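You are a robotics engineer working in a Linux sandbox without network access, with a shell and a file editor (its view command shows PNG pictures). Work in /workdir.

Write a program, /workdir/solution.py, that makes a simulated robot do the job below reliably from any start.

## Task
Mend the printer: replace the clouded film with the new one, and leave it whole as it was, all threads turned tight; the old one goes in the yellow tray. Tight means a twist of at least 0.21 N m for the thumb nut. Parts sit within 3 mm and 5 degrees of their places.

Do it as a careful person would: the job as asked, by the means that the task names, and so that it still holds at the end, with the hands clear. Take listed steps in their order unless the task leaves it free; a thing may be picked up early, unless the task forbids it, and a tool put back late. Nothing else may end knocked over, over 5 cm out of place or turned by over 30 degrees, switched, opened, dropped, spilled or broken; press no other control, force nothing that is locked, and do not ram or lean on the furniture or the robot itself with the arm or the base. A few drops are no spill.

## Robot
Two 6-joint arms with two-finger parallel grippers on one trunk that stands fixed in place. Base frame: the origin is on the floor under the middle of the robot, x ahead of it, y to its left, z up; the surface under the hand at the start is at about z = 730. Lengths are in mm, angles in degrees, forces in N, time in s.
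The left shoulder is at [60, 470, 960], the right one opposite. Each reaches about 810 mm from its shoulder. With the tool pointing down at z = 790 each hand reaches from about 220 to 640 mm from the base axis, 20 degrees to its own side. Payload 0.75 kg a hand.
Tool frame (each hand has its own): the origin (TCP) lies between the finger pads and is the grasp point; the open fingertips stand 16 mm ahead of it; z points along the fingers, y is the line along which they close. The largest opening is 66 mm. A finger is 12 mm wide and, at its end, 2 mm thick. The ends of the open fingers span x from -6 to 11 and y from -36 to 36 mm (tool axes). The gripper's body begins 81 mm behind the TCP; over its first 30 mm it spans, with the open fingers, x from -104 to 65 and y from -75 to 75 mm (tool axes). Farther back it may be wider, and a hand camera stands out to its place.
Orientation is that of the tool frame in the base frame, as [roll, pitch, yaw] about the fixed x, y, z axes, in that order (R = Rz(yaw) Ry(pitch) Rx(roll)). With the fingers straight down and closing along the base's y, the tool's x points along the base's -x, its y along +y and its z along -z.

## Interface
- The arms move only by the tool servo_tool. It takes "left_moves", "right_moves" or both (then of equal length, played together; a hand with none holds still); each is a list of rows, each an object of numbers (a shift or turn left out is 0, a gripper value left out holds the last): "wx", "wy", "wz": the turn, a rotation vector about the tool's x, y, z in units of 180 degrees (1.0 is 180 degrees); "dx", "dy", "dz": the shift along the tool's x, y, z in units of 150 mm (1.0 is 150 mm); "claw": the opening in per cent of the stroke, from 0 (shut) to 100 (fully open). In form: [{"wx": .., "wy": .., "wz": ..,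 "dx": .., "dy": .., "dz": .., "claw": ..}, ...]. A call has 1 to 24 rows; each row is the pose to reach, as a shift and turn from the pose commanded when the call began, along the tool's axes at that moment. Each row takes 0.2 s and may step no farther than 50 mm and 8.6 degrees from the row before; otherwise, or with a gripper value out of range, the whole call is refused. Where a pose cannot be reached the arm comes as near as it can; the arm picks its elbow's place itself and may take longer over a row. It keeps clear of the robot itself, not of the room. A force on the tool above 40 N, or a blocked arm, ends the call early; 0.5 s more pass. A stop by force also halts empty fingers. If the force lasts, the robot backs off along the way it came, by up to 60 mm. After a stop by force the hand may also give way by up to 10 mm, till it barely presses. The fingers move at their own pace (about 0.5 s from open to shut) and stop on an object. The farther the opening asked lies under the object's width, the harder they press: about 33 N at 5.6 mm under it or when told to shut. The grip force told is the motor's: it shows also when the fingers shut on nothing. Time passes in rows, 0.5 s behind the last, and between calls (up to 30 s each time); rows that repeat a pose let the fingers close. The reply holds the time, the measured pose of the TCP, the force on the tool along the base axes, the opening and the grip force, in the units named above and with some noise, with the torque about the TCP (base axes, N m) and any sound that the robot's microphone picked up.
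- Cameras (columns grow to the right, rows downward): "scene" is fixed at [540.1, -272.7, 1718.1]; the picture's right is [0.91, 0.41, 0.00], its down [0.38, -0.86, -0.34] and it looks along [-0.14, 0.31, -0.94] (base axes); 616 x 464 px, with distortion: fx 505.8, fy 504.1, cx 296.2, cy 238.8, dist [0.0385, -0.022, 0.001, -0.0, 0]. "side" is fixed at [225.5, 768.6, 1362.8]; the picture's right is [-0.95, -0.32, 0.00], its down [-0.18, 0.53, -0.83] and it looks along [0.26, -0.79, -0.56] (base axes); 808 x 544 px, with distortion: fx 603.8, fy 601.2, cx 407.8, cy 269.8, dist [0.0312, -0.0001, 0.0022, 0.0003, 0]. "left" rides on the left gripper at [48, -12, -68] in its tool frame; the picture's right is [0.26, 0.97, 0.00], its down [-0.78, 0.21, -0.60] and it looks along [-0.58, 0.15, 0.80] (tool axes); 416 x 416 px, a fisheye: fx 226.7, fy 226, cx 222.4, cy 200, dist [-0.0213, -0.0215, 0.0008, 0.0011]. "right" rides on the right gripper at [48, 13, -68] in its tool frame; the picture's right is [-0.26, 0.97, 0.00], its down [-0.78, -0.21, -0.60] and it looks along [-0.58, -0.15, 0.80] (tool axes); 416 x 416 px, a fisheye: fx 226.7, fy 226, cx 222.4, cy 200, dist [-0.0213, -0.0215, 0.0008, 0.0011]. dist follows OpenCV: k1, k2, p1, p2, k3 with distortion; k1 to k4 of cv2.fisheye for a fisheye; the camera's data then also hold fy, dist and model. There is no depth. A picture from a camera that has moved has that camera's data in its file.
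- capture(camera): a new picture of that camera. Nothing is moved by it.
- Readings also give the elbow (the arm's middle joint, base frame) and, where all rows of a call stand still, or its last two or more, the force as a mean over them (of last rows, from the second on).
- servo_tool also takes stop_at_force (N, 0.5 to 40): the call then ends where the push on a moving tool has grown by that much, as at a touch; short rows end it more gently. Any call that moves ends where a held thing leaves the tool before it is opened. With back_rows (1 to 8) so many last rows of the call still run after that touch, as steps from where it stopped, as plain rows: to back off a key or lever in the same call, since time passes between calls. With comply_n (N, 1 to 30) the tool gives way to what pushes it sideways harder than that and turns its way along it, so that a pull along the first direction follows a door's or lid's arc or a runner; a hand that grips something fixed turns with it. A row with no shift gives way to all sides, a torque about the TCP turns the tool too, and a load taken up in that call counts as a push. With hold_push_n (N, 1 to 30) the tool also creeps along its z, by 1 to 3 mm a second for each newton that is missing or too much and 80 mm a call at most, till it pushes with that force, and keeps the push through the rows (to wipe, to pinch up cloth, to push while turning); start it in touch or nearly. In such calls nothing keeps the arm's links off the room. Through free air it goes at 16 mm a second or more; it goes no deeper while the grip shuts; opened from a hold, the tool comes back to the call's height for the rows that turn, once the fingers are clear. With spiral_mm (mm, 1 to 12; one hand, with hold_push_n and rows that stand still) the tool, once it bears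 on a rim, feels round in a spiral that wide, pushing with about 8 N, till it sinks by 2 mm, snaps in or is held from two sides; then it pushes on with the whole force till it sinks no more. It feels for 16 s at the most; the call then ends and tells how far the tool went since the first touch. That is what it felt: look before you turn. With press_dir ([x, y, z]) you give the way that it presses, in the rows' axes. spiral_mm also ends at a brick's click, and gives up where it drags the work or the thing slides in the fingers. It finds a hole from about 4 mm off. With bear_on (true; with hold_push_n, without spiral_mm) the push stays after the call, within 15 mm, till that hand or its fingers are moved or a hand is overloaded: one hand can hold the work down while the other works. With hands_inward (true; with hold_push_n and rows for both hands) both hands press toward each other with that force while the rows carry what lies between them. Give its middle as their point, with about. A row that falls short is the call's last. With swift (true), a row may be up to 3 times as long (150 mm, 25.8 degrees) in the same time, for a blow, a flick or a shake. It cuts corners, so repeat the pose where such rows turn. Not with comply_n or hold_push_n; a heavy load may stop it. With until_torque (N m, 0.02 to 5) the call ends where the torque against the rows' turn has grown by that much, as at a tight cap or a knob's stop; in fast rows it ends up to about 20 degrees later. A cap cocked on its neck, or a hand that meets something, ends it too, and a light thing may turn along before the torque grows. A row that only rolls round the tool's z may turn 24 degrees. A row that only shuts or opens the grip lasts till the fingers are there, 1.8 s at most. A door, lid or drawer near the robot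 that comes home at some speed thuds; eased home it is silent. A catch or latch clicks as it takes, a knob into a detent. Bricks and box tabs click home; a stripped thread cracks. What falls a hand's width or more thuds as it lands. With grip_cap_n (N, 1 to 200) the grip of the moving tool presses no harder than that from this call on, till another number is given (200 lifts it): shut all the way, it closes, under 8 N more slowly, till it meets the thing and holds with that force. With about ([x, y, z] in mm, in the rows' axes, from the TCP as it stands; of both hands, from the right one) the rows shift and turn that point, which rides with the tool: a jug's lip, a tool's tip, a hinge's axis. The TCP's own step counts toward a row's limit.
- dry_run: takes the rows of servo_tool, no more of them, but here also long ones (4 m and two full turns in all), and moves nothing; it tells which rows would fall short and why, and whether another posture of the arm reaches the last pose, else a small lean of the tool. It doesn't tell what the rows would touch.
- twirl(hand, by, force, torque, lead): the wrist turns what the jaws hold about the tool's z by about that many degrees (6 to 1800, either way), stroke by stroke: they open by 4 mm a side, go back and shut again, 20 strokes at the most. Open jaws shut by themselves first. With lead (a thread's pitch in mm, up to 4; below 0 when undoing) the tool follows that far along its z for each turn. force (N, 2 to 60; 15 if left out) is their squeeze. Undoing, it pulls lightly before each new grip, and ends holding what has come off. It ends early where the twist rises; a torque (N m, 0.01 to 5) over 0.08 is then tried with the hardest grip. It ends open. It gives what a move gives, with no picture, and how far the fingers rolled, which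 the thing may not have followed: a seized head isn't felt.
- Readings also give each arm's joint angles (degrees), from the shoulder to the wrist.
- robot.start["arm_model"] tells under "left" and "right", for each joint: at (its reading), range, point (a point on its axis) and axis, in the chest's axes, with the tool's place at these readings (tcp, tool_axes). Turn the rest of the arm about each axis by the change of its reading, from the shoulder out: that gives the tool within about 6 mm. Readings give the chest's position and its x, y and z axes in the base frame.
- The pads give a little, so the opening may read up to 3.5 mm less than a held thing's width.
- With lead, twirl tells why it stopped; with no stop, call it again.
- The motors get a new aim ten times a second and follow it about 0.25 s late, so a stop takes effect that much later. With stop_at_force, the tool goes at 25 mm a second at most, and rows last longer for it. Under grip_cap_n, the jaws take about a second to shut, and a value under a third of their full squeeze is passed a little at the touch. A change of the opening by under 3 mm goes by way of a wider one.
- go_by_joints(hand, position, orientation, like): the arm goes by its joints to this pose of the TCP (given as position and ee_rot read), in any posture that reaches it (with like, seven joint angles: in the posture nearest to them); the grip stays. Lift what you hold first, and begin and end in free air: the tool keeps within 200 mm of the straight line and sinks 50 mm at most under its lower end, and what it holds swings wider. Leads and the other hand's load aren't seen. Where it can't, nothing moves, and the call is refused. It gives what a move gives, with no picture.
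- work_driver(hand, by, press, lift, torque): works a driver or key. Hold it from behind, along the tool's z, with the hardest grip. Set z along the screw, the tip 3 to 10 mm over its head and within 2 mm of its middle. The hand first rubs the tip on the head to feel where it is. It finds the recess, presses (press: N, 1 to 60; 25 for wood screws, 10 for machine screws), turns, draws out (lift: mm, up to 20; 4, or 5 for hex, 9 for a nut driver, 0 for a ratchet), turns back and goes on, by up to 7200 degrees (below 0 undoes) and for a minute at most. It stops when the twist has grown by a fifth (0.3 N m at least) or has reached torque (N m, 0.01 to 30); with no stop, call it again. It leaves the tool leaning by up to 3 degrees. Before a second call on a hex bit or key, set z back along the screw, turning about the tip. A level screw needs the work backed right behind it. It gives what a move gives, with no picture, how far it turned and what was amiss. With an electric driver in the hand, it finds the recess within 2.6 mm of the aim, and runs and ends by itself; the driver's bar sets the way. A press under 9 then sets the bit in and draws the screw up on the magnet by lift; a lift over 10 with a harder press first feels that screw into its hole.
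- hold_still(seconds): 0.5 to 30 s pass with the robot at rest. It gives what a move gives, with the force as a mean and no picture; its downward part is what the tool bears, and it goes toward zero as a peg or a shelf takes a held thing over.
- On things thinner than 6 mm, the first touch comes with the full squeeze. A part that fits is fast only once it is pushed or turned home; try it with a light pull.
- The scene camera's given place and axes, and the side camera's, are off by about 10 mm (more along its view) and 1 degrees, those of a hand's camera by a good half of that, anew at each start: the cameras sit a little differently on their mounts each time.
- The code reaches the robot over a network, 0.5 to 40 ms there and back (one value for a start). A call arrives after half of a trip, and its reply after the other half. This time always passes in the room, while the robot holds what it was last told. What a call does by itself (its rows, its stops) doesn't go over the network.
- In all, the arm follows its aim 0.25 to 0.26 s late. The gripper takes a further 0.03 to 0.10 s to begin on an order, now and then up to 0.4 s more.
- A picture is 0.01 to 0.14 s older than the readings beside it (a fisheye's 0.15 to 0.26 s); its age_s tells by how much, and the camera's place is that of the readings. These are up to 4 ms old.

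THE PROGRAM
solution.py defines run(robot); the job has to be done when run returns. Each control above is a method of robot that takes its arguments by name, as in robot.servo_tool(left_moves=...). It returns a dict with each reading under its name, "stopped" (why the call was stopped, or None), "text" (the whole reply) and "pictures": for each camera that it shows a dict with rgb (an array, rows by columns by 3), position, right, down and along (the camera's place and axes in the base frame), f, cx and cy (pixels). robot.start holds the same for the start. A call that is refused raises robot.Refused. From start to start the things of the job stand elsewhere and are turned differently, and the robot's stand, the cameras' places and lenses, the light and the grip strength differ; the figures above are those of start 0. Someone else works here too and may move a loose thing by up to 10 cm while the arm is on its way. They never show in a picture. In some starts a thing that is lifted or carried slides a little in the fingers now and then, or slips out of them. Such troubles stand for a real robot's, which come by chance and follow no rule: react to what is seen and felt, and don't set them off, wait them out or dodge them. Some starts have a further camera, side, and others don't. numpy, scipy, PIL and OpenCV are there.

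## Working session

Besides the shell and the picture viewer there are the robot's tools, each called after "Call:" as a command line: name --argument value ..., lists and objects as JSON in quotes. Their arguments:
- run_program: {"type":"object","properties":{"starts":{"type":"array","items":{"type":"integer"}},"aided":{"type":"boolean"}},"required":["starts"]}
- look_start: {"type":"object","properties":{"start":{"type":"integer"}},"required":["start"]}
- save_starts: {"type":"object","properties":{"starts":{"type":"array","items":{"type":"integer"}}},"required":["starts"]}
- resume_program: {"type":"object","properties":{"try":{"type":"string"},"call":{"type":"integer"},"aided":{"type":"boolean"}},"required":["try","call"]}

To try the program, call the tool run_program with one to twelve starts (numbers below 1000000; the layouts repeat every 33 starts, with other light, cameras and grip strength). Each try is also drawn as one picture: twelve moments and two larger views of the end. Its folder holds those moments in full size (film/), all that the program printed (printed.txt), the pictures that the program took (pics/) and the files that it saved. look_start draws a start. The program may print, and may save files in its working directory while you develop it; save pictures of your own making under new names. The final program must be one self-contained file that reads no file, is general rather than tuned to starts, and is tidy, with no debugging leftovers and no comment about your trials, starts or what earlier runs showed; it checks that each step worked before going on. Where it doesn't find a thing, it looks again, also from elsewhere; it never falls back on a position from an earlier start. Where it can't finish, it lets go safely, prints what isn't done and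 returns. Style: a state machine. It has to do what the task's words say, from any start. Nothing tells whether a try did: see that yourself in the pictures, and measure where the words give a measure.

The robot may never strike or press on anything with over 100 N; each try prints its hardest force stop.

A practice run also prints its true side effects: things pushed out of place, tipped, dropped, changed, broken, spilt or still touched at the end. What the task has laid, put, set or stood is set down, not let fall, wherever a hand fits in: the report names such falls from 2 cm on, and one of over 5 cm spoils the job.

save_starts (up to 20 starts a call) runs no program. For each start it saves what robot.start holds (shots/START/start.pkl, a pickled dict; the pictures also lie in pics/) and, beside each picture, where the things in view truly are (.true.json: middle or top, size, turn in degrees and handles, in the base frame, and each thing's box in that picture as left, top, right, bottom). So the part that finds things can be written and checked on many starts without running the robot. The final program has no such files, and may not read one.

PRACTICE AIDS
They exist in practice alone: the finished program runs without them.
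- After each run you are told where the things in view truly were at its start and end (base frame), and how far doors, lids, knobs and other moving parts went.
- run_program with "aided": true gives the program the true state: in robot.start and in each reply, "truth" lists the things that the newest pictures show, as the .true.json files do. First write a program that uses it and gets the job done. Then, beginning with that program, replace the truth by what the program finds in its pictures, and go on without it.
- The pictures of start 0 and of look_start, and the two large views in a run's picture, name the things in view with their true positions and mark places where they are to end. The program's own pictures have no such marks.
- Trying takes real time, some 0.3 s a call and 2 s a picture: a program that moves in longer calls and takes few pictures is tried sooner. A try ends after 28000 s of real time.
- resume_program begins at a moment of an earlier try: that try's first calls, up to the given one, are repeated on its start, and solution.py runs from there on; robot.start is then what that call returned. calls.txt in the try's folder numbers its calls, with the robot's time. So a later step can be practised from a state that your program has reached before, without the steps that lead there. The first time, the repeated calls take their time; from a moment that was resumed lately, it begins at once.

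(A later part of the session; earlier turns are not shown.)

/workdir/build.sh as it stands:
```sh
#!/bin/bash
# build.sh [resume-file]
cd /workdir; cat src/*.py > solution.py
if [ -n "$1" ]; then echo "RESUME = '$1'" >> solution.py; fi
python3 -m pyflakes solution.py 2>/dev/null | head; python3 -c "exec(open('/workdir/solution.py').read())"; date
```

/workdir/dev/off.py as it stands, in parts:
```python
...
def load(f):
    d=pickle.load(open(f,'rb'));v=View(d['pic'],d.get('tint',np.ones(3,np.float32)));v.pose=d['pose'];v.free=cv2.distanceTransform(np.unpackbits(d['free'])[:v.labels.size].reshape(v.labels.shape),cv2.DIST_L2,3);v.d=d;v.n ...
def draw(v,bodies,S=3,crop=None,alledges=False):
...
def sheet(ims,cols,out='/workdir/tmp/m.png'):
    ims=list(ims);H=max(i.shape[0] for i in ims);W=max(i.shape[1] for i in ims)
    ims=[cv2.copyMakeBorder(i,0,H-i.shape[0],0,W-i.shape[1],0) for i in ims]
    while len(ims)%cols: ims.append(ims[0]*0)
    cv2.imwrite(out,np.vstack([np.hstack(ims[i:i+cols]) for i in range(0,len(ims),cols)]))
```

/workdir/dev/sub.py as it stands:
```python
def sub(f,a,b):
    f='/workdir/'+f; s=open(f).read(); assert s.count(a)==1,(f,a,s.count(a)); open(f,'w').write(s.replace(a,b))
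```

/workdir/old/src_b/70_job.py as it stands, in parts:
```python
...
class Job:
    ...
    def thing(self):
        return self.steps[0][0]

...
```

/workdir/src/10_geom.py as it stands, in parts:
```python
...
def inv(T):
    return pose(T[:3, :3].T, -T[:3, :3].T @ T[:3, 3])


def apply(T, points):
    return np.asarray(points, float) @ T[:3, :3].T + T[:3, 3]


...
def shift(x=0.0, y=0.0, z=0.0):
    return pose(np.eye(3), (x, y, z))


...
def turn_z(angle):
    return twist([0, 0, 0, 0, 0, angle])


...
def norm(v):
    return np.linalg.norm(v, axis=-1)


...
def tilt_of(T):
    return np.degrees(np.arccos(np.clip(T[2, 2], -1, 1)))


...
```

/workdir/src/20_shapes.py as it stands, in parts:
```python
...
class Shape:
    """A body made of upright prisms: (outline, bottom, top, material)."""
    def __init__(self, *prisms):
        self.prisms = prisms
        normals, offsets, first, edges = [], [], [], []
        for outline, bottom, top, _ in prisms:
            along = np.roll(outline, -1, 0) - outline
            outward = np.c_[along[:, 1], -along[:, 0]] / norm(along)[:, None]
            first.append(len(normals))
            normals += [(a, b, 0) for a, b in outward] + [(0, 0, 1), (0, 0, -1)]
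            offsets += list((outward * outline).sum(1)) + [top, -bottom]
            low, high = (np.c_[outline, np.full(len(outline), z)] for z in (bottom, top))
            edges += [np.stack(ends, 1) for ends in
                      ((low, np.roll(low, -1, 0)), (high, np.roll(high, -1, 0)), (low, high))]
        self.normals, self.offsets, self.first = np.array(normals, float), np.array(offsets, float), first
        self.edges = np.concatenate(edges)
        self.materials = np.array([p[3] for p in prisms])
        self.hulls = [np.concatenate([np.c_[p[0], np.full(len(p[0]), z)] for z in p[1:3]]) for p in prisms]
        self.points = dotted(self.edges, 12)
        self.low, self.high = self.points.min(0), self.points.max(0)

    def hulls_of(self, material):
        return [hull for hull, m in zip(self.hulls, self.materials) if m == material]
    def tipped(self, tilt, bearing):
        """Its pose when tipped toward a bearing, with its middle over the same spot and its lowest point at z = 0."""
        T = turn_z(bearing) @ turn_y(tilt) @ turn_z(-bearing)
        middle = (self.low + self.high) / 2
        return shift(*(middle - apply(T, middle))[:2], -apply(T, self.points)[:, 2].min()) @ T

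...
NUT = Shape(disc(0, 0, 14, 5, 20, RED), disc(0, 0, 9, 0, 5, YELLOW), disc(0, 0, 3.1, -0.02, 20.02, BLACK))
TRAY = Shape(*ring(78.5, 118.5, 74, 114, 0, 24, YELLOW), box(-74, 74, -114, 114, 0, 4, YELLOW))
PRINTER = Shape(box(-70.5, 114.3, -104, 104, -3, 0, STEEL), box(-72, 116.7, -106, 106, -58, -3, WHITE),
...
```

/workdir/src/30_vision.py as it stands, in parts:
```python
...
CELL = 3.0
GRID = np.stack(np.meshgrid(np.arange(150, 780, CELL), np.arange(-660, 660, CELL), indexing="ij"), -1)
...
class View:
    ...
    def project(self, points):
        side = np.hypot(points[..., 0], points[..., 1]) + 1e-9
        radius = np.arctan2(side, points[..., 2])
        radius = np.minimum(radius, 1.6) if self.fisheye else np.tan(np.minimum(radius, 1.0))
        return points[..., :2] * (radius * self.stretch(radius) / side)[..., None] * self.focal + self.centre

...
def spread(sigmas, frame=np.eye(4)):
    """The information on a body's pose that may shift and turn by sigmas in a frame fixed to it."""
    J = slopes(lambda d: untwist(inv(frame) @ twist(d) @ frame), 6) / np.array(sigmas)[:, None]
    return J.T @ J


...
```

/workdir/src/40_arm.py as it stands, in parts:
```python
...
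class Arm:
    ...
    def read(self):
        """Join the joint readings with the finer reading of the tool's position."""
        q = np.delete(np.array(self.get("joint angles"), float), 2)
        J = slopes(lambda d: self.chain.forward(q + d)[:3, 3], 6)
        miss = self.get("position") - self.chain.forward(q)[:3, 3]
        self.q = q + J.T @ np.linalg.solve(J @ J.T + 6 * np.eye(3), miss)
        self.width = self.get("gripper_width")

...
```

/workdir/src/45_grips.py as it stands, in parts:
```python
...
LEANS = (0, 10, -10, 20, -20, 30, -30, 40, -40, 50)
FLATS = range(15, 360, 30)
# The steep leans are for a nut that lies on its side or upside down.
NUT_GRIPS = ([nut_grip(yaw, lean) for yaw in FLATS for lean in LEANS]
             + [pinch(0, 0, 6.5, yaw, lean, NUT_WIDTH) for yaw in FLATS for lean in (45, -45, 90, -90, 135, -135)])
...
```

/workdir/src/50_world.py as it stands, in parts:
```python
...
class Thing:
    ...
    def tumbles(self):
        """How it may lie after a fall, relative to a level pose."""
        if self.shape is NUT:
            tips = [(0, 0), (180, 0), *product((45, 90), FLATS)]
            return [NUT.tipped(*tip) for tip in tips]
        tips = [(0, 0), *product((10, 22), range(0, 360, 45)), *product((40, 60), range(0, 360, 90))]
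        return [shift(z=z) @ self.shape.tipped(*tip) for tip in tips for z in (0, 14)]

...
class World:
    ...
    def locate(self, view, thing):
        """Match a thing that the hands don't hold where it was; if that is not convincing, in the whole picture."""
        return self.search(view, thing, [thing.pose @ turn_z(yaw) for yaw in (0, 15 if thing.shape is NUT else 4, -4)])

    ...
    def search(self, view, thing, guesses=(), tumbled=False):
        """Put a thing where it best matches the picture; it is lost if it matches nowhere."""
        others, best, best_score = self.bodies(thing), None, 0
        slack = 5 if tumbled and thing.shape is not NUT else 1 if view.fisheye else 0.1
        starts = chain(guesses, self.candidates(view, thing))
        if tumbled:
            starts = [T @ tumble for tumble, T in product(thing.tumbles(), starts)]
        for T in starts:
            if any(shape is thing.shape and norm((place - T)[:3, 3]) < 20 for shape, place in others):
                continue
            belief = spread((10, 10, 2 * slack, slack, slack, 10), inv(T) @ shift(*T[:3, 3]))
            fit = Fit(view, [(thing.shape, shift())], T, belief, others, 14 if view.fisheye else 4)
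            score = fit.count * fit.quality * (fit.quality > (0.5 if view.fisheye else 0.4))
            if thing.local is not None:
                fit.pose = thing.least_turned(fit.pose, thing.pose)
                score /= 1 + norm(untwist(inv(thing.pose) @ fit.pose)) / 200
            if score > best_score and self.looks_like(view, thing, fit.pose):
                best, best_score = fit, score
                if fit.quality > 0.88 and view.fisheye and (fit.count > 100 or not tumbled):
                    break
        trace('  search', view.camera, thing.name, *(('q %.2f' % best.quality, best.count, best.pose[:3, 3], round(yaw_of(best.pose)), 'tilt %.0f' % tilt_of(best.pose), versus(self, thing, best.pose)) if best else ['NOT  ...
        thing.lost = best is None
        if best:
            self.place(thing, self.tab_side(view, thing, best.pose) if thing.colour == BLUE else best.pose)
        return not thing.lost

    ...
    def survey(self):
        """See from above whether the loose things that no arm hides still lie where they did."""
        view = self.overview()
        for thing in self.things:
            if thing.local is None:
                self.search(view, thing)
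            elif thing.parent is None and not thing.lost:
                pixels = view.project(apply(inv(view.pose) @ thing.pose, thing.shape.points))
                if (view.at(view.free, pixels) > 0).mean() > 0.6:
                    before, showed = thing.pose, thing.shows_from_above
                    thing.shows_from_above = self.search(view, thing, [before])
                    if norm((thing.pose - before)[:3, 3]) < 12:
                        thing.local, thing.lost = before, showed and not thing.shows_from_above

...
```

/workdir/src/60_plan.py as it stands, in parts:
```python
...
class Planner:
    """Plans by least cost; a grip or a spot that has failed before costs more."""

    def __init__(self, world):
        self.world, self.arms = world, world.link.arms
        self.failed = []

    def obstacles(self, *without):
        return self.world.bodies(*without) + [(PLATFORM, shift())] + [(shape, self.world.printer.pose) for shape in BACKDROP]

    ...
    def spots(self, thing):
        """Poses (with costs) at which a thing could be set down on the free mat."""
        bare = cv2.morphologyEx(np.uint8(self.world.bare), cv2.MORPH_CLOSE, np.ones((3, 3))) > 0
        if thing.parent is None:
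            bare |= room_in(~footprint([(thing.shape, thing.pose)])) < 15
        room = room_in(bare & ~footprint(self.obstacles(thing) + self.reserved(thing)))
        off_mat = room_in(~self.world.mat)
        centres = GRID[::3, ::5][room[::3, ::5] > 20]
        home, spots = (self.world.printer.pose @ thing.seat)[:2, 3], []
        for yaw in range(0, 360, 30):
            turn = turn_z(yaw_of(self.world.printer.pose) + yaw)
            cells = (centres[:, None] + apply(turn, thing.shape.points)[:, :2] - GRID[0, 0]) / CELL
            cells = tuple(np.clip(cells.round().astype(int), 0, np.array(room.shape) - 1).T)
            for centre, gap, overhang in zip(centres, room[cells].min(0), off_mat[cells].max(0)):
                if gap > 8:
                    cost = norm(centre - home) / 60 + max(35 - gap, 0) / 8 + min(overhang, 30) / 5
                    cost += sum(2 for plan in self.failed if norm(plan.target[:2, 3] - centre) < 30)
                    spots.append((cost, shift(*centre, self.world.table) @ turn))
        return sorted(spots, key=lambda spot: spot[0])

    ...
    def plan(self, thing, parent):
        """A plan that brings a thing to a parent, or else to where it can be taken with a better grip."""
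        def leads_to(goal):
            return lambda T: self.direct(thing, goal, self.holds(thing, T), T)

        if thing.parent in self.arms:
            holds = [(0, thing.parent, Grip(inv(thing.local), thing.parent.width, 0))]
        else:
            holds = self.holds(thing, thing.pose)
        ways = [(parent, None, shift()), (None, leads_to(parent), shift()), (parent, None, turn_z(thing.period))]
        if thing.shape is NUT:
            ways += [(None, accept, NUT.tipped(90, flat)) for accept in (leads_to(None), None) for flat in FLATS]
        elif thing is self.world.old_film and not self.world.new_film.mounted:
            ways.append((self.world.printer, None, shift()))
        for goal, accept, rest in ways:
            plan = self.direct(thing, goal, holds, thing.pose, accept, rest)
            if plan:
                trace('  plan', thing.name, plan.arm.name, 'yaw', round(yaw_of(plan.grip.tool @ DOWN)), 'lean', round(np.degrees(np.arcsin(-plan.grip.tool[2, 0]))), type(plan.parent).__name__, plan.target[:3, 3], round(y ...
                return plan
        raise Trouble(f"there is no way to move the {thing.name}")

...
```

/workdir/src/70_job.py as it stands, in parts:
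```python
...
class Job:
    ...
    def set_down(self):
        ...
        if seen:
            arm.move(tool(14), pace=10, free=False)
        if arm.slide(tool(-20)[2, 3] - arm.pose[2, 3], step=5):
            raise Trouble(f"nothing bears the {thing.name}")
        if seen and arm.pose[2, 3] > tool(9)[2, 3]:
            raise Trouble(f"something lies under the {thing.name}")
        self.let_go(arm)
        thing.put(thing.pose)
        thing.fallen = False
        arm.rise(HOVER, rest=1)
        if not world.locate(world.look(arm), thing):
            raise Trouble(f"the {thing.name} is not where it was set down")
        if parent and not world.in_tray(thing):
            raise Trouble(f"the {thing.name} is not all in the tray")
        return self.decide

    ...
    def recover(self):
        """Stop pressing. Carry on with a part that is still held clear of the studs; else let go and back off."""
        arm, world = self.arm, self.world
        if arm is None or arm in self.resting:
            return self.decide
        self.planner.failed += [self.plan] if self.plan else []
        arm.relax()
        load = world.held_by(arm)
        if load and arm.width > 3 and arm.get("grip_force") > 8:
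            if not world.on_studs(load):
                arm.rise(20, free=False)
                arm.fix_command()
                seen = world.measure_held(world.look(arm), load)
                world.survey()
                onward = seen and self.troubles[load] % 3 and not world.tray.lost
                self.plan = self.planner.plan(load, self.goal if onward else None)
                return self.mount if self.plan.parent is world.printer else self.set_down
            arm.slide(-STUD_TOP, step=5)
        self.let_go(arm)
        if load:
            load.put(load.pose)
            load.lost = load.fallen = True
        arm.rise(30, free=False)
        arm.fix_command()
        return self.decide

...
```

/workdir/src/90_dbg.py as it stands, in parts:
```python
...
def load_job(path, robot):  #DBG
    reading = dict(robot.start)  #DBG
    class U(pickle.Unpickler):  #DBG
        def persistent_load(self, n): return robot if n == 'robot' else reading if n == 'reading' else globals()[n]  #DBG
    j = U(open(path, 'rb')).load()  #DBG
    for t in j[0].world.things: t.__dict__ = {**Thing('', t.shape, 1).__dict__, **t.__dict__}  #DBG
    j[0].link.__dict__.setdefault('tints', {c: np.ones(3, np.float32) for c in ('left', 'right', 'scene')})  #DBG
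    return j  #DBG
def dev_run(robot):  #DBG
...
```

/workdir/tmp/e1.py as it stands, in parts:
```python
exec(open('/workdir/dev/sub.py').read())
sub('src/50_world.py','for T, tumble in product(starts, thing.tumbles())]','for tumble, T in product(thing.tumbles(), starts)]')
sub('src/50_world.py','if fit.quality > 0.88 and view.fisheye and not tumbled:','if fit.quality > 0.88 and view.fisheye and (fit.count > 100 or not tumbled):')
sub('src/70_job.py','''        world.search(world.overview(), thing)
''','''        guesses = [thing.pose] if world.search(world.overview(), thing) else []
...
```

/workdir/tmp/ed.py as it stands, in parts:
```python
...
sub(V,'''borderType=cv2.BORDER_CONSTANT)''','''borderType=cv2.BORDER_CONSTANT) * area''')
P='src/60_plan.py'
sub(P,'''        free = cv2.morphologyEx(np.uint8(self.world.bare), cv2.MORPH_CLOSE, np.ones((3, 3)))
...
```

View /workdir/tmp/m.png

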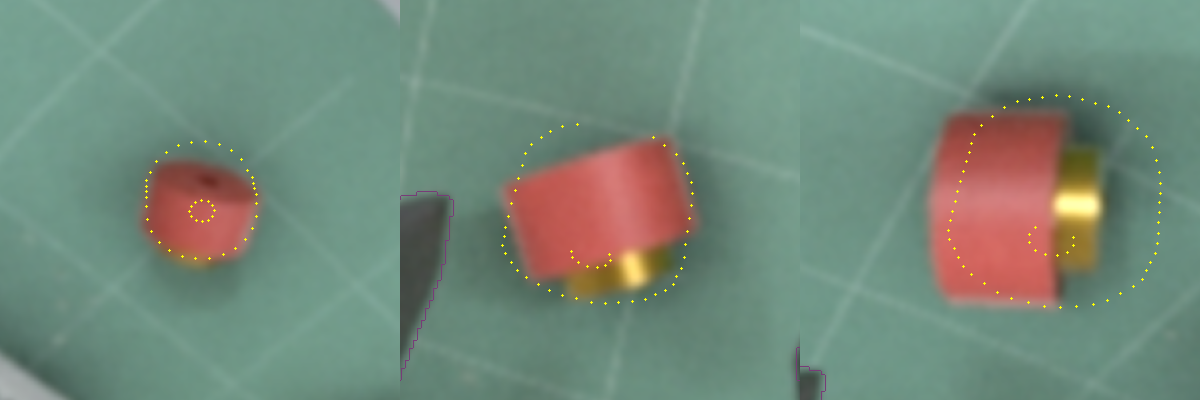

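```bash
cd /workdir && export OMP_NUM_THREADS=1 OPENBLAS_NUM_THREADS=1 && python3 - <<'E'
exec(open('dev/sub.py').read())
sub('src/50_world.py','''            tips = [(0, 0), (180, 0), *product((45, 90), FLATS)]
            return [NUT.tipped(*tip) for tip in tips]
''','''            return [shift(), NUT.tipped(180, 0), *NUT_ON_ITS_SIDE]
''')
sub('src/45_grips.py','FLATS = range(15, 360, 30)\n','')
sub('src/20_shapes.py','TRAY = Shape(','''FLATS = range(15, 360, 30)
NUT_ON_ITS_SIDE = [NUT.tipped(90, flat) for flat in FLATS]
TRAY = Shape(''')
sub('src/60_plan.py','ways += [(None, accept, NUT.tipped(90, flat)) for accept in (leads_to(None), None) for flat in FLATS]','ways += product([None], (leads_to(None), None), NUT_ON_ITS_SIDE)')
sub('src/20_shapes.py','''        middle = (self.low + self.high) / 2
        return shift(*(middle - apply(T, middle))[:2],''','''        return shift(*(self.middle - apply(T, self.middle))[:2],''')
sub('src/20_shapes.py','''self.points.min(0), self.points.max(0)
''','''self.points.min(0), self.points.max(0)
        self.middle = (self.low + self.high) / 2
''')
sub('src/50_world.py','slack = 5 if tumbled and thing.shape is not NUT else','slack = 5 if tumbled else')
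sub('src/50_world.py','belief = spread((10, 10, 2 * slack, slack, slack, 10),','belief = spread((10, 10, slack * (0.5 if tumbled and thing.shape is NUT else 2), slack, slack, 10),')
sub('src/50_world.py','''        return self.search(view, thing, [thing.pose @ turn_z(yaw) for yaw in (0, 15 if thing.shape is NUT else 4, -4)])''',
'''        guesses = [thing.pose @ turn_z(yaw) for yaw in (0, 15 if thing.shape is NUT else 4, -4)]
        return self.search(view, thing, guesses, thing.fallen)''')
sub('src/50_world.py','''                    if norm((thing.pose - before)[:3, 3]) < 12:
''','''                    then, now = (view.project(apply(inv(view.pose) @ T, thing.shape.middle)) for T in (before, thing.pose))
                    if norm(now - then) < 0.013 * view.focal[0]:
''')
sub('src/70_job.py','thing.fallen = False','thing.fallen = tilt_of(target) > 45')
sub('src/60_plan.py','''            cells = (centres[:, None] + apply(turn, thing.shape.points)[:, :2] - GRID[0, 0]) / CELL''',
'''            cells = (centres[:, None] + apply(turn, area)[:, :2] - GRID[0, 0]) / CELL''')
sub('src/60_plan.py','''        for yaw in range(0, 360, 30):
            turn =''','''        area = np.unique(np.concatenate([thing.shape.points * (f, f, 0) for f in (1, 0.6, 0.2)]), axis=0)
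        for yaw in range(0, 360, 30):
            turn =''')
sub('src/60_plan.py','''            if plan:
''','''            if plan:
                self.tried += [plan] * (goal is not parent)
''')
sub('src/60_plan.py','a grip or a spot that has failed before costs more','a grip or a spot that has not led to the goal before costs more')
E
sed -i 's/self\.failed/self.tried/g; s/planner\.failed/planner.tried/g; s/setdefault(.failed., \[\])/setdefault("tried", [])/' src/*.py
sed -i "s/    return j  #DBG/    j[0].planner.__dict__.setdefault('tried', [])  #DBG\n    return j  #DBG/" src/90_dbg.py
python3 dev/tumb.py 031_start208:503:left 031_start208:512:left 031_start208:525:left 031_start206:136:right 031_start206:270:right 031_start206:273:right 031_start206:275:right 031_start206:318:right 031_start206:321:right 031_start209:80:left 031_start209:83:left
```

```text
031_start208:503:left [0 0s]   search right left thumb nut q 0.93 27 [353.12   4.22 741.89] 77 tilt 90 err [ 6.7 -2.1 -2.1] -14 tilt 90
     1.3s 031_start208:512:left [0 0s]   search left left thumb nut q 0.98 63 [352.51   3.24 742.38] 76 tilt 91 err [ 5.9 -2.9 -1.7] 15 tilt 90
     2.3s 031_start208:525:left [0 0s]   search left left thumb nut q 0.96 71 [352.97   1.41 740.5 ] 75 tilt 90 err [ 6.3 -4.6 -3.4] 14 tilt 90
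     1.7s 031_start206:136:right [0 0s]   search right right thumb nut q 0.56 23 [ 222.01 -363.75  742.  ] 128 tilt 89 err [-10.9  -4.6  -0.8] 9 tilt 103
     1.5s 031_start206:270:right [0 0s]   search right right thumb nut q 0.56 23 [ 220.3  -363.75  741.16] 129 tilt 88 err [-12.6  -4.5  -1.5] 10 tilt 103
     1.5s 031_start206:273:right [0 0s]   search right right thumb nut q 0.58 34 [ 224.42 -363.11  733.19] 104 tilt 46 err [-11.5  -4.3  -2.9] -15 tilt 103
     1.5s 031_start206:275:right [0 0s]   search right right thumb nut q 0.55 41 [ 225.44 -364.42  731.84] 106 tilt 49 err [-10.7  -4.7  -4.6] -13 tilt 103
     2.0s 031_start206:318:right [0 0s]   search right right thumb nut q 0.91 53 [ 367.27 -214.67  748.12] 152 tilt 177 err [-5.5 -0.1 -1.9] -1 tilt 180
     1.7s 031_start206:321:right [0 0s]   search right right thumb nut q 0.77 72 [ 365.14 -213.43  749.53] -31 tilt 178 err [-8.2  0.7 -0.5] -4 tilt 180
     1.9s 031_start209:80:left [0 0s]   search left left thumb nut q 1.00 42 [413.44 154.22 727.26] 118 tilt 4 err [-6.2  2.4 -2.8] 7 tilt 0
     1.7s 031_start209:83:left [0 0s]   search left left thumb nut q 1.00 15 [411.84 154.92 727.64] 118 tilt 1 err [-6.9  3.  -2.4] 7 tilt 0
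     3.2s 
```

```bash
cd /workdir && export OMP_NUM_THREADS=1 && python3 - <<'E'
exec(open('/workdir/dev/off.py').read())
ims=[]
for r,n in (('206',270),('206',273),('206',275)):
    v=load(f'/workdir/runs/031_start{r}/snap{n:04d}.pkl');T=v.d['things']['right thumb nut']
    c=v.project(apply(inv(v.pose),[225,-363,742]))
    ims.append(draw(v,[],4,(*c,50)))
sheet(ims,3)
E
```

```text
(no output)
```

View /workdir/tmp/m.png

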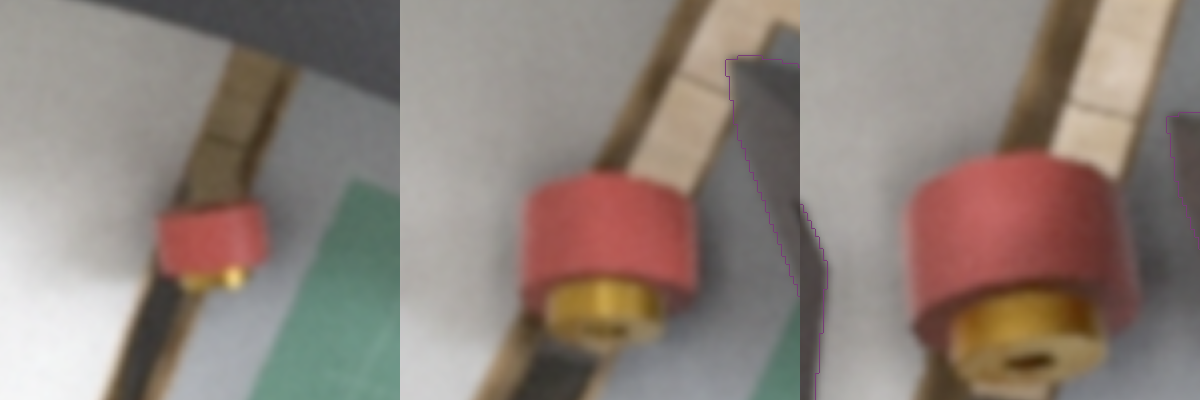

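```bash
cd /workdir && export OMP_NUM_THREADS=1 OPENBLAS_NUM_THREADS=1 && timeout 500 python3 dev/fake.py 0 10 31 2>&1 | tail -5 | cut -c1-100;  ./build.sh; echo "DROPS=['left thumb nut off','right thumb nut off','left thumb nut on','right thumb nut on']" >> solution.py
```

```text
0 [433. -25.] sim 436 cpu 6 [('l', 0, 336), ('r', 0, 336)] [('l', -15, 0, -148, 115, 90), ('r', 75, 
The new film is in, both thumb nuts are tight, and the clouded film lies in the tray.
10 [483. -75.] sim 537 cpu 5 [('l', 30, 120), ('r', 0, 336)] [('l', -75, 30, -117, 120, 60), ('r', 7
The new film is in, both thumb nuts are tight, and the clouded film lies in the tray.
31 [383.  25.] sim 426 cpu 5 [('l', 0, 336), ('r', 0, 336)] [('l', -15, 0, -116, 125, 0), ('r', 75, 
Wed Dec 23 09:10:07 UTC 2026
```

Call:
run_program --starts '[205,208,209,210,211,212]' --aided true

```text
start 205: the program ran to its end; ended at 921 s after 579 calls; force stops 4, the hardest at 40 N; side effects: none; picture: runs/032_start205/film.png
truly, at the start (base frame, mm): new film middle [383.0, -190.0, 740.0], turned -9.0 degrees; vat frame middle [433.0, 75.0, 809.0], turned -90.0 degrees; thumb nut middle [433.0, 161.0, 832.0], turned -90.0 degrees; thumb nut middle [433.0, -11.0, 832.0], turned -90.0 degrees; clouded film middle [423.0, 75.0, 800.0], turned -90.0 degrees; yellow tray top [405.0, 325.0, 734.0], turned -90.0 degrees; small printer middle [455.0, 75.0, 837.0], turned -90.0 degrees; yellow tray middle [405.0, 325.0, 742.0], turned -90.0 degrees
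truly, at the end (base frame, mm): new film middle [396.0, 31.0, 800.0], turned -76.0 degrees; vat frame middle [405.0, 32.0, 809.0], turned -76.0 degrees; thumb nut middle [385.0, 116.0, 832.0], turned 162.0 degrees; thumb nut middle [426.0, -51.0, 832.0], turned 19.0 degrees; clouded film middle [403.0, 325.0, 744.0], turned -1.0 degrees; yellow tray top [405.0, 325.0, 734.0], turned -90.0 degrees; deckhouse middle [460.0, -498.0, 747.0], turned -95.0 degrees; ballast block middle [380.0, -525.0, 739.0], turned -82.0 degrees; magnet tin middle [455.0, 610.0, 738.0], turned -98.0 degrees; printed van middle [335.0, 615.0, 739.0], turned 10.0 degrees; towing winch middle [550.0, -535.0, 744.0], turned -80.0 degrees; towing bollard middle [545.0, -455.0, 743.0], turned -98.0 degrees; yellow tray middle [405.0, 325.0, 742.0], turned -90.0 degrees; brown parts box right side middle [383.0, 716.0, 731.0], turned to 0.0 degrees (shut 90.0, open 0.0); brown parts box right back ear middle [467.0, 716.0, 731.0], turned to 0.0 degrees (shut 90.0, open 0.0); brown parts box right front ear middle [296.0, 716.0, 731.0], turned to -0.0 degrees (shut 90.0, open 0.0)
truly, parts that move: brown parts box right side turns from 90 (shut) to 0 (open) degrees: 0 at the start, 0 to 0 on the way, 0 at the end; brown parts box right back ear turns from 90 (shut) to 0 (open) degrees: 0 at the start, 0 to 0 on the way, 0 at the end; brown parts box right front ear turns from 90 (shut) to 0 (open) degrees: -0 at the start, -0 to -0 on the way, -0 at the end; brown parts box right lid wing turns from 90 (shut) to 0 (open) degrees: 0 at the start, 0 to 0 on the way, 0 at the end
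set_down: test drop
set_down: test drop
pick: the frame does not come free
set_down: stopped in row 4 (right hand): the force on the tool passed its limit at 40 N (the readings are from after the stop); the commanded pose is now the measured one
set_down: stopped in row 4 (right hand): the force on the tool passed its limit at 40 N (the readings are from after the stop); the commanded pose is now the measured one
set_down: stopped in row 4 (right hand): the force on the tool passed its limit at 40 N (the readings are from after the stop); the commanded pose is now the measured one
set_down: stopped in row 3 (right hand): the force on the tool passed its limit at 40 N (the readings are from after the stop); the commanded pose is now the measured one
pick: the clouded film has moved
mount: test drop
mount: test drop
The new film is in, both thumb nuts are tight, and the clouded film lies in the tray.

start 208: the program ran to its end; ended at 718 s after 479 calls; force stops 0; side effects: none; picture: runs/032_start208/film.png
truly, at the start (base frame, mm): new film middle [412.0, -337.0, 740.0], turned 29.0 degrees; vat frame middle [483.0, -75.0, 809.0], turned -90.0 degrees; thumb nut middle [483.0, 11.0, 832.0], turned -90.0 degrees; thumb nut middle [483.0, -161.0, 832.0], turned -90.0 degrees; clouded film middle [473.0, -75.0, 800.0], turned -90.0 degrees; yellow tray top [455.0, 175.0, 734.0], turned -90.0 degrees; small printer middle [505.0, -75.0, 837.0], turned -90.0 degrees; yellow tray middle [455.0, 175.0, 742.0], turned -90.0 degrees
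truly, at the end (base frame, mm): new film middle [489.0, -60.0, 800.0], turned -99.0 degrees; vat frame middle [499.0, -61.0, 809.0], turned -99.0 degrees; thumb nut middle [394.0, 24.0, 740.0], turned -13.0 degrees; thumb nut middle [484.0, -147.0, 837.0], turned 109.0 degrees; clouded film middle [458.0, 175.0, 744.0], turned 0.0 degrees; yellow tray top [455.0, 175.0, 734.0], turned -90.0 degrees; printed van middle [385.0, 465.0, 739.0], turned 10.0 degrees; brown parts box right front ear middle [346.0, 566.0, 731.0], turned to -0.0 degrees (shut 90.0, open 0.0); brown parts box right side middle [433.0, 566.0, 731.0], turned to 0.0 degrees (shut 90.0, open 0.0); magnet tin middle [505.0, 460.0, 738.0], turned -98.0 degrees; brown parts box right back ear middle [517.0, 566.0, 731.0], turned to 0.0 degrees (shut 90.0, open 0.0); deckhouse middle [510.0, -648.0, 747.0], turned -95.0 degrees; ballast block middle [430.0, -675.0, 739.0], turned -82.0 degrees; brown parts box front wall middle [349.0, 670.0, 731.0], turned to -0.0 degrees (shut 90.0, open 0.0); brown parts box middle [433.0, 670.0, 731.0], turned -90.0 degrees; brown parts box wall top middle [323.0, 670.0, 731.0], turned to -0.0 degrees (shut 90.0, open 0.0)
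truly, parts that move: brown parts box right side turns from 90 (shut) to 0 (open) degrees: 0 at the start, 0 to 0 on the way, 0 at the end; brown parts box right front ear turns from 90 (shut) to 0 (open) degrees: -0 at the start, -0 to -0 on the way, -0 at the end; brown parts box right back ear turns from 90 (shut) to 0 (open) degrees: 0 at the start, 0 to 0 on the way, 0 at the end; brown parts box front wall turns from 90 (shut) to 0 (open) degrees: -0 at the start, -0 to -0 on the way, -0 at the end; brown parts box wall top turns from 90 (shut) to 0 (open) degrees: -0 at the start, -0 to -0 on the way, -0 at the end; brown parts box inner wall turns from 90 (shut) to 0 (open) degrees: 0 at the start, 0 to 0 on the way, 0 at the end; brown parts box back wall turns from 90 (shut) to 0 (open) degrees: -0 at the start, -0 to -0 on the way, -0 at the end
set_down: test drop
set_down: test drop
mount: test drop
screw_on: stopped in row 10 (right hand): the arm was blocked (hand on something outside); the commanded pose is now the measured one
screw_on: the printer is not where it was
screw_on: the printer is not where it was
screw_on: the printer is not where it was
screw_on: the printer is not where it was
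screw_on: the printer is not where it was
screw_on: the printer is not where it was
The printer is not mended.
Not done: the right thumb nut is not fitted.
Not done: the left thumb nut is not fitted.

start 209: the program ran to its end; ended at 388 s after 251 calls; force stops 0; side effects: none; picture: runs/032_start209/film.png
truly, at the start (base frame, mm): new film middle [373.0, -285.0, 740.0], turned 30.0 degrees; vat frame middle [433.0, 25.0, 809.0], turned -90.0 degrees; thumb nut middle [433.0, 111.0, 832.0], turned -90.0 degrees; thumb nut middle [433.0, -61.0, 832.0], turned -90.0 degrees; clouded film middle [423.0, 25.0, 800.0], turned -90.0 degrees; yellow tray top [405.0, 275.0, 734.0], turned -90.0 degrees; small printer middle [455.0, 25.0, 837.0], turned -90.0 degrees; yellow tray middle [405.0, 275.0, 742.0], turned -90.0 degrees
truly, at the end (base frame, mm): new film middle [373.0, -285.0, 740.0], turned 30.0 degrees; vat frame middle [433.0, 25.0, 809.0], turned -90.0 degrees; thumb nut middle [623.0, 201.0, 744.0], turned 13.0 degrees; thumb nut middle [433.0, -61.0, 832.0], turned -90.0 degrees; clouded film middle [423.0, 25.0, 800.0], turned -90.0 degrees; yellow tray top [405.0, 275.0, 734.0], turned -90.0 degrees; deckhouse middle [460.0, -548.0, 747.0], turned -95.0 degrees; ballast block middle [380.0, -575.0, 739.0], turned -82.0 degrees; magnet tin middle [455.0, 560.0, 738.0], turned -98.0 degrees; printed van middle [335.0, 565.0, 739.0], turned 10.0 degrees; towing bollard middle [545.0, -505.0, 743.0], turned -98.0 degrees; towing winch middle [550.0, -585.0, 744.0], turned -80.0 degrees; brown parts box right side middle [383.0, 666.0, 731.0], turned to 0.0 degrees (shut 90.0, open 0.0); brown parts box right back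 ear middle [467.0, 666.0, 731.0], turned to 0.0 degrees (shut 90.0, open 0.0); brown parts box right front ear middle [296.0, 666.0, 731.0], turned to -0.0 degrees (shut 90.0, open 0.0); yellow tray middle [405.0, 275.0, 742.0], turned -90.0 degrees
truly, parts that move: brown parts box right side turns from 90 (shut) to 0 (open) degrees: 0 at the start, 0 to 0 on the way, 0 at the end; brown parts box right back ear turns from 90 (shut) to 0 (open) degrees: 0 at the start, 0 to 0 on the way, 0 at the end; brown parts box right front ear turns from 90 (shut) to 0 (open) degrees: -0 at the start, -0 to -0 on the way, -0 at the end; brown parts box right lid wing turns from 90 (shut) to 0 (open) degrees: 0 at the start, 0 to 0 on the way, 0 at the end; brown parts box back wall turns from 90 (shut) to 0 (open) degrees: -0 at the start, -0 to -0 on the way, -0 at the end
set_down: test drop
find: the left thumb nut is not in sight
find: the left thumb nut is not in sight
find: the left thumb nut is not in sight
find: the left thumb nut is not in sight
find: the left thumb nut is not in sight
find: the left thumb nut is not in sight
find: the left thumb nut is not in sight
find: the left thumb nut is not in sight
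The printer is not mended.
Not done: the left thumb nut is not taken off.
Not done: the right thumb nut is not taken off.
Not done: the frame is not taken off.
Not done: the clouded film is not put in the tray.
Not done: the new film is not fitted.
Not done: the left thumb nut is not fitted.

start 210: the program ran to its end; ended at 979 s after 597 calls; force stops 0; side effects: none; picture: runs/032_start210/film.png
truly, at the start (base frame, mm): new film middle [515.0, -232.0, 740.0], turned -87.0 degrees; vat frame middle [433.0, -25.0, 809.0], turned -90.0 degrees; thumb nut middle [433.0, 61.0, 832.0], turned -90.0 degrees; thumb nut middle [433.0, -111.0, 832.0], turned -90.0 degrees; clouded film middle [423.0, -25.0, 800.0], turned -90.0 degrees; yellow tray top [405.0, 225.0, 734.0], turned -90.0 degrees; small printer middle [455.0, -25.0, 837.0], turned -90.0 degrees; yellow tray middle [405.0, 225.0, 742.0], turned -90.0 degrees; vat film leaflet middle [697.0, 191.0, 863.0], turned -95.0 degrees
truly, at the end (base frame, mm): new film middle [422.0, -24.0, 800.0], turned -90.0 degrees; vat frame middle [433.0, -24.0, 809.0], turned -90.0 degrees; thumb nut middle [433.0, 61.0, 832.0], turned 101.0 degrees; thumb nut middle [433.0, -111.0, 832.0], turned -22.0 degrees; clouded film middle [411.0, 225.0, 744.0], turned 0.0 degrees; yellow tray top [405.0, 225.0, 734.0], turned -90.0 degrees; magnet tin middle [455.0, 510.0, 738.0], turned -98.0 degrees; printed van middle [335.0, 515.0, 739.0], turned 10.0 degrees; deckhouse middle [460.0, -598.0, 747.0], turned -95.0 degrees; ballast block middle [380.0, -625.0, 739.0], turned -82.0 degrees; brown parts box right side middle [383.0, 616.0, 731.0], turned to 0.0 degrees (shut 90.0, open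 0.0); towing bollard middle [545.0, -555.0, 743.0], turned -98.0 degrees; brown parts box right front ear middle [296.0, 616.0, 731.0], turned to -0.0 degrees (shut 90.0, open 0.0); towing winch middle [550.0, -635.0, 744.0], turned -80.0 degrees; yellow tray middle [405.0, 225.0, 742.0], turned -90.0 degrees
truly, parts that move: brown parts box right side turns from 90 (shut) to 0 (open) degrees: 0 at the start, 0 to 0 on the way, 0 at the end; brown parts box right back ear turns from 90 (shut) to 0 (open) degrees: 0 at the start, 0 to 0 on the way, 0 at the end; brown parts box right front ear turns from 90 (shut) to 0 (open) degrees: -0 at the start, -0 to -0 on the way, -0 at the end; brown parts box right lid wing turns from 90 (shut) to 0 (open) degrees: 0 at the start, 0 to 0 on the way, 0 at the end; brown parts box back wall turns from 90 (shut) to 0 (open) degrees: -0 at the start, -0 to -0 on the way, -0 at the end; brown parts box front wall turns from 90 (shut) to 0 (open) degrees: -0 at the start, -0 to -0 on the way, -0 at the end; brown parts box lid turns from 90 (shut) to 0 (open) degrees: -0 at the start, -0 to -0 on the way, -0 at the end; brown parts box inner wall turns from 90 (shut) to 0 (open) degrees: 0 at the start, 0 to 0 on the way, 0 at the end
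set_down: test drop
set_down: test drop
pick: the right thumb nut has moved
set_down: test drop
mount: test drop
The new film is in, both thumb nuts are tight, and the clouded film lies in the tray.

start 211: the program ran to its end; ended at 738 s after 440 calls; force stops 0; side effects: none; picture: runs/032_start211/film.png
truly, at the start (base frame, mm): new film middle [533.0, -339.0, 740.0], turned 79.0 degrees; vat frame middle [433.0, -125.0, 809.0], turned -90.0 degrees; thumb nut middle [433.0, -39.0, 832.0], turned -90.0 degrees; thumb nut middle [433.0, -211.0, 832.0], turned -90.0 degrees; clouded film middle [423.0, -125.0, 800.0], turned -90.0 degrees; yellow tray top [405.0, 125.0, 734.0], turned -90.0 degrees; yellow tray middle [405.0, 125.0, 742.0], turned -90.0 degrees; small printer middle [455.0, -125.0, 837.0], turned -90.0 degrees; vat film leaflet middle [725.0, 132.0, 863.0], turned -98.0 degrees; printed van middle [335.0, 415.0, 739.0], turned 10.0 degrees; towing bollard middle [545.0, -655.0, 743.0], turned -98.0 degrees; magnet tin middle [455.0, 410.0, 738.0], turned -98.0 degrees; deckhouse middle [460.0, -698.0, 747.0], turned -95.0 degrees; sealed resin bottle middle [790.0, -350.0, 822.0], turned -98.0 degrees
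truly, at the end (base frame, mm): new film middle [422.0, -126.0, 800.0], turned -90.0 degrees; vat frame middle [432.0, -126.0, 809.0], turned -90.0 degrees; thumb nut middle [431.0, -40.0, 832.0], turned -129.0 degrees; thumb nut middle [433.0, -212.0, 832.0], turned 35.0 degrees; clouded film middle [407.0, 126.0, 744.0], turned 0.0 degrees; yellow tray top [405.0, 125.0, 734.0], turned -90.0 degrees; brown parts box right side middle [383.0, 516.0, 731.0], turned to 0.0 degrees (shut 90.0, open 0.0); brown parts box right back ear middle [467.0, 516.0, 731.0], turned to 0.0 degrees (shut 90.0, open 0.0); magnet tin middle [455.0, 410.0, 738.0], turned -98.0 degrees; printed van middle [335.0, 415.0, 739.0], turned 10.0 degrees; brown parts box right front ear middle [297.0, 516.0, 731.0], turned to -0.0 degrees (shut 90.0, open 0.0); brown parts box middle [383.0, 620.0, 731.0], turned -90.0 degrees; brown parts box back wall middle [468.0, 620.0, 731.0], turned to -0.0 degrees (shut 90.0, open 0.0); brown parts box right lid wing middle [549.0, 527.0, 731.0], turned to 0.0 degrees (shut 90.0, open 0.0); brown parts box front wall middle [299.0, 620.0, 731.0], turned to -0.0 degrees (shut 90.0, open 0.0); deckhouse middle [460.0, -698.0, 747.0], turned -95.0 degrees
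truly, parts that move: brown parts box right side turns from 90 (shut) to 0 (open) degrees: 0 at the start, 0 to 0 on the way, 0 at the end; brown parts box right back ear turns from 90 (shut) to 0 (open) degrees: 0 at the start, 0 to 0 on the way, 0 at the end; brown parts box right front ear turns from 90 (shut) to 0 (open) degrees: -0 at the start, -0 to -0 on the way, -0 at the end; brown parts box back wall turns from 90 (shut) to 0 (open) degrees: -0 at the start, -0 to -0 on the way, -0 at the end; brown parts box right lid wing turns from 90 (shut) to 0 (open) degrees: 0 at the start, 0 to 0 on the way, 0 at the end; brown parts box front wall turns from 90 (shut) to 0 (open) degrees: -0 at the start, -0 to -0 on the way, -0 at the end; brown parts box wall top turns from 90 (shut) to 0 (open) degrees: -0 at the start, -0 to -0 on the way, -0 at the end
set_down: test drop
set_down: test drop
mount: test drop
pick: test drop
The new film is in, both thumb nuts are tight, and the clouded film lies in the tray.

start 212: the program ran to its end; ended at 383 s after 242 calls; force stops 0; side effects: vat nut on the floor; picture: runs/032_start212/film.png
truly, at the start (base frame, mm): new film middle [426.0, -343.0, 740.0], turned -93.0 degrees; vat frame middle [433.0, -25.0, 809.0], turned -90.0 degrees; thumb nut middle [433.0, 61.0, 832.0], turned -90.0 degrees; thumb nut middle [433.0, -111.0, 832.0], turned -90.0 degrees; clouded film middle [423.0, -25.0, 800.0], turned -90.0 degrees; yellow tray top [405.0, 225.0, 734.0], turned -90.0 degrees; small printer middle [455.0, -25.0, 837.0], turned -90.0 degrees; yellow tray middle [405.0, 225.0, 742.0], turned -90.0 degrees; vat film leaflet middle [711.0, 203.0, 863.0], turned -79.0 degrees
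truly, at the end (base frame, mm): new film middle [426.0, -343.0, 740.0], turned -93.0 degrees; vat frame middle [433.0, -25.0, 809.0], turned -90.0 degrees; thumb nut middle [119.0, -519.0, 14.0], turned -148.0 degrees; thumb nut middle [433.0, -111.0, 832.0], turned -90.0 degrees; clouded film middle [423.0, -25.0, 800.0], turned -90.0 degrees; yellow tray top [405.0, 225.0, 734.0], turned -90.0 degrees; printed van middle [335.0, 515.0, 739.0], turned 10.0 degrees; magnet tin middle [455.0, 510.0, 738.0], turned -98.0 degrees; deckhouse middle [460.0, -598.0, 747.0], turned -95.0 degrees; ballast block middle [380.0, -625.0, 739.0], turned -82.0 degrees; brown parts box right side middle [383.0, 616.0, 731.0], turned to 0.0 degrees (shut 90.0, open 0.0); towing bollard middle [545.0, -555.0, 743.0], turned -98.0 degrees; brown parts box right back ear middle [467.0, 616.0, 731.0], turned to 0.0 degrees (shut 90.0, open 0.0); brown parts box right front ear middle [296.0, 616.0, 731.0], turned to -0.0 degrees (shut 90.0, open 0.0); towing winch middle [550.0, -635.0, 744.0], turned -80.0 degrees; brown parts box right lid wing middle [549.0, 627.0, 731.0], turned to 0.0 degrees (shut 90.0, open 0.0)
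truly, parts that move: brown parts box right side turns from 90 (shut) to 0 (open) degrees: 0 at the start, 0 to 0 on the way, 0 at the end; brown parts box right back ear turns from 90 (shut) to 0 (open) degrees: 0 at the start, 0 to 0 on the way, 0 at the end; brown parts box right front ear turns from 90 (shut) to 0 (open) degrees: -0 at the start, -0 to -0 on the way, -0 at the end; brown parts box right lid wing turns from 90 (shut) to 0 (open) degrees: 0 at the start, 0 to 0 on the way, 0 at the end; brown parts box back wall turns from 90 (shut) to 0 (open) degrees: -0 at the start, -0 to -0 on the way, -0 at the end; brown parts box front wall turns from 90 (shut) to 0 (open) degrees: -0 at the start, -0 to -0 on the way, -0 at the end
set_down: test drop
find: the left thumb nut is not in sight
find: the left thumb nut is not in sight
find: the left thumb nut is not in sight
find: the left thumb nut is not in sight
find: the left thumb nut is not in sight
find: the left thumb nut is not in sight
find: the left thumb nut is not in sight
find: the left thumb nut is not in sight
The printer is not mended.
Not done: the left thumb nut is not taken off.
Not done: the right thumb nut is not taken off.
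Not done: the frame is not taken off.
Not done: the clouded film is not put in the tray.
Not done: the new film is not fitted.
Not done: the left thumb nut is not fitted.
```

```bash
cd /workdir && ls runs | tail -20 && wc -l src/*.py && cat build.sh && tail -5 solution.py
```

```text
029_start610
029_start611
030_start198
030_start199
030_start200
030_start201
030_start202
030_start203
031_start204
031_start205
031_start206
031_start207
031_start208
031_start209
032_start205
032_start208
032_start209
032_start210
032_start211
032_start212
  139 src/10_geom.py
  128 src/20_shapes.py
  305 src/30_vision.py
  256 src/40_arm.py
   46 src/45_grips.py
  315 src/50_world.py
  189 src/60_plan.py
  480 src/70_job.py
   54 src/90_dbg.py
 1912 total
#!/bin/bash
# build.sh [resume-file]
cd /workdir; cat src/*.py > solution.py
if [ -n "$1" ]; then echo "RESUME = '$1'" >> solution.py; fi
python3 -m pyflakes solution.py 2>/dev/null | head; python3 -c "exec(open('/workdir/solution.py').read())"; date
    job, state, LOG['calls'] = min((load_job('/workdir/runs/' + p, robot) for p in RESUME.split()), key=lambda j: sum(norm(a.q - np.delete(a.get('joint angles'), 2)) for a in j[0].link.arms))  #DBG
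    job.planner.__dict__.setdefault("tried", []); job.troubles.clear()  #DBG
    job.run(getattr(job, state))  #DBG
    return True  #DBG
DROPS=['left thumb nut off','right thumb nut off','left thumb nut on','right thumb nut on']
```

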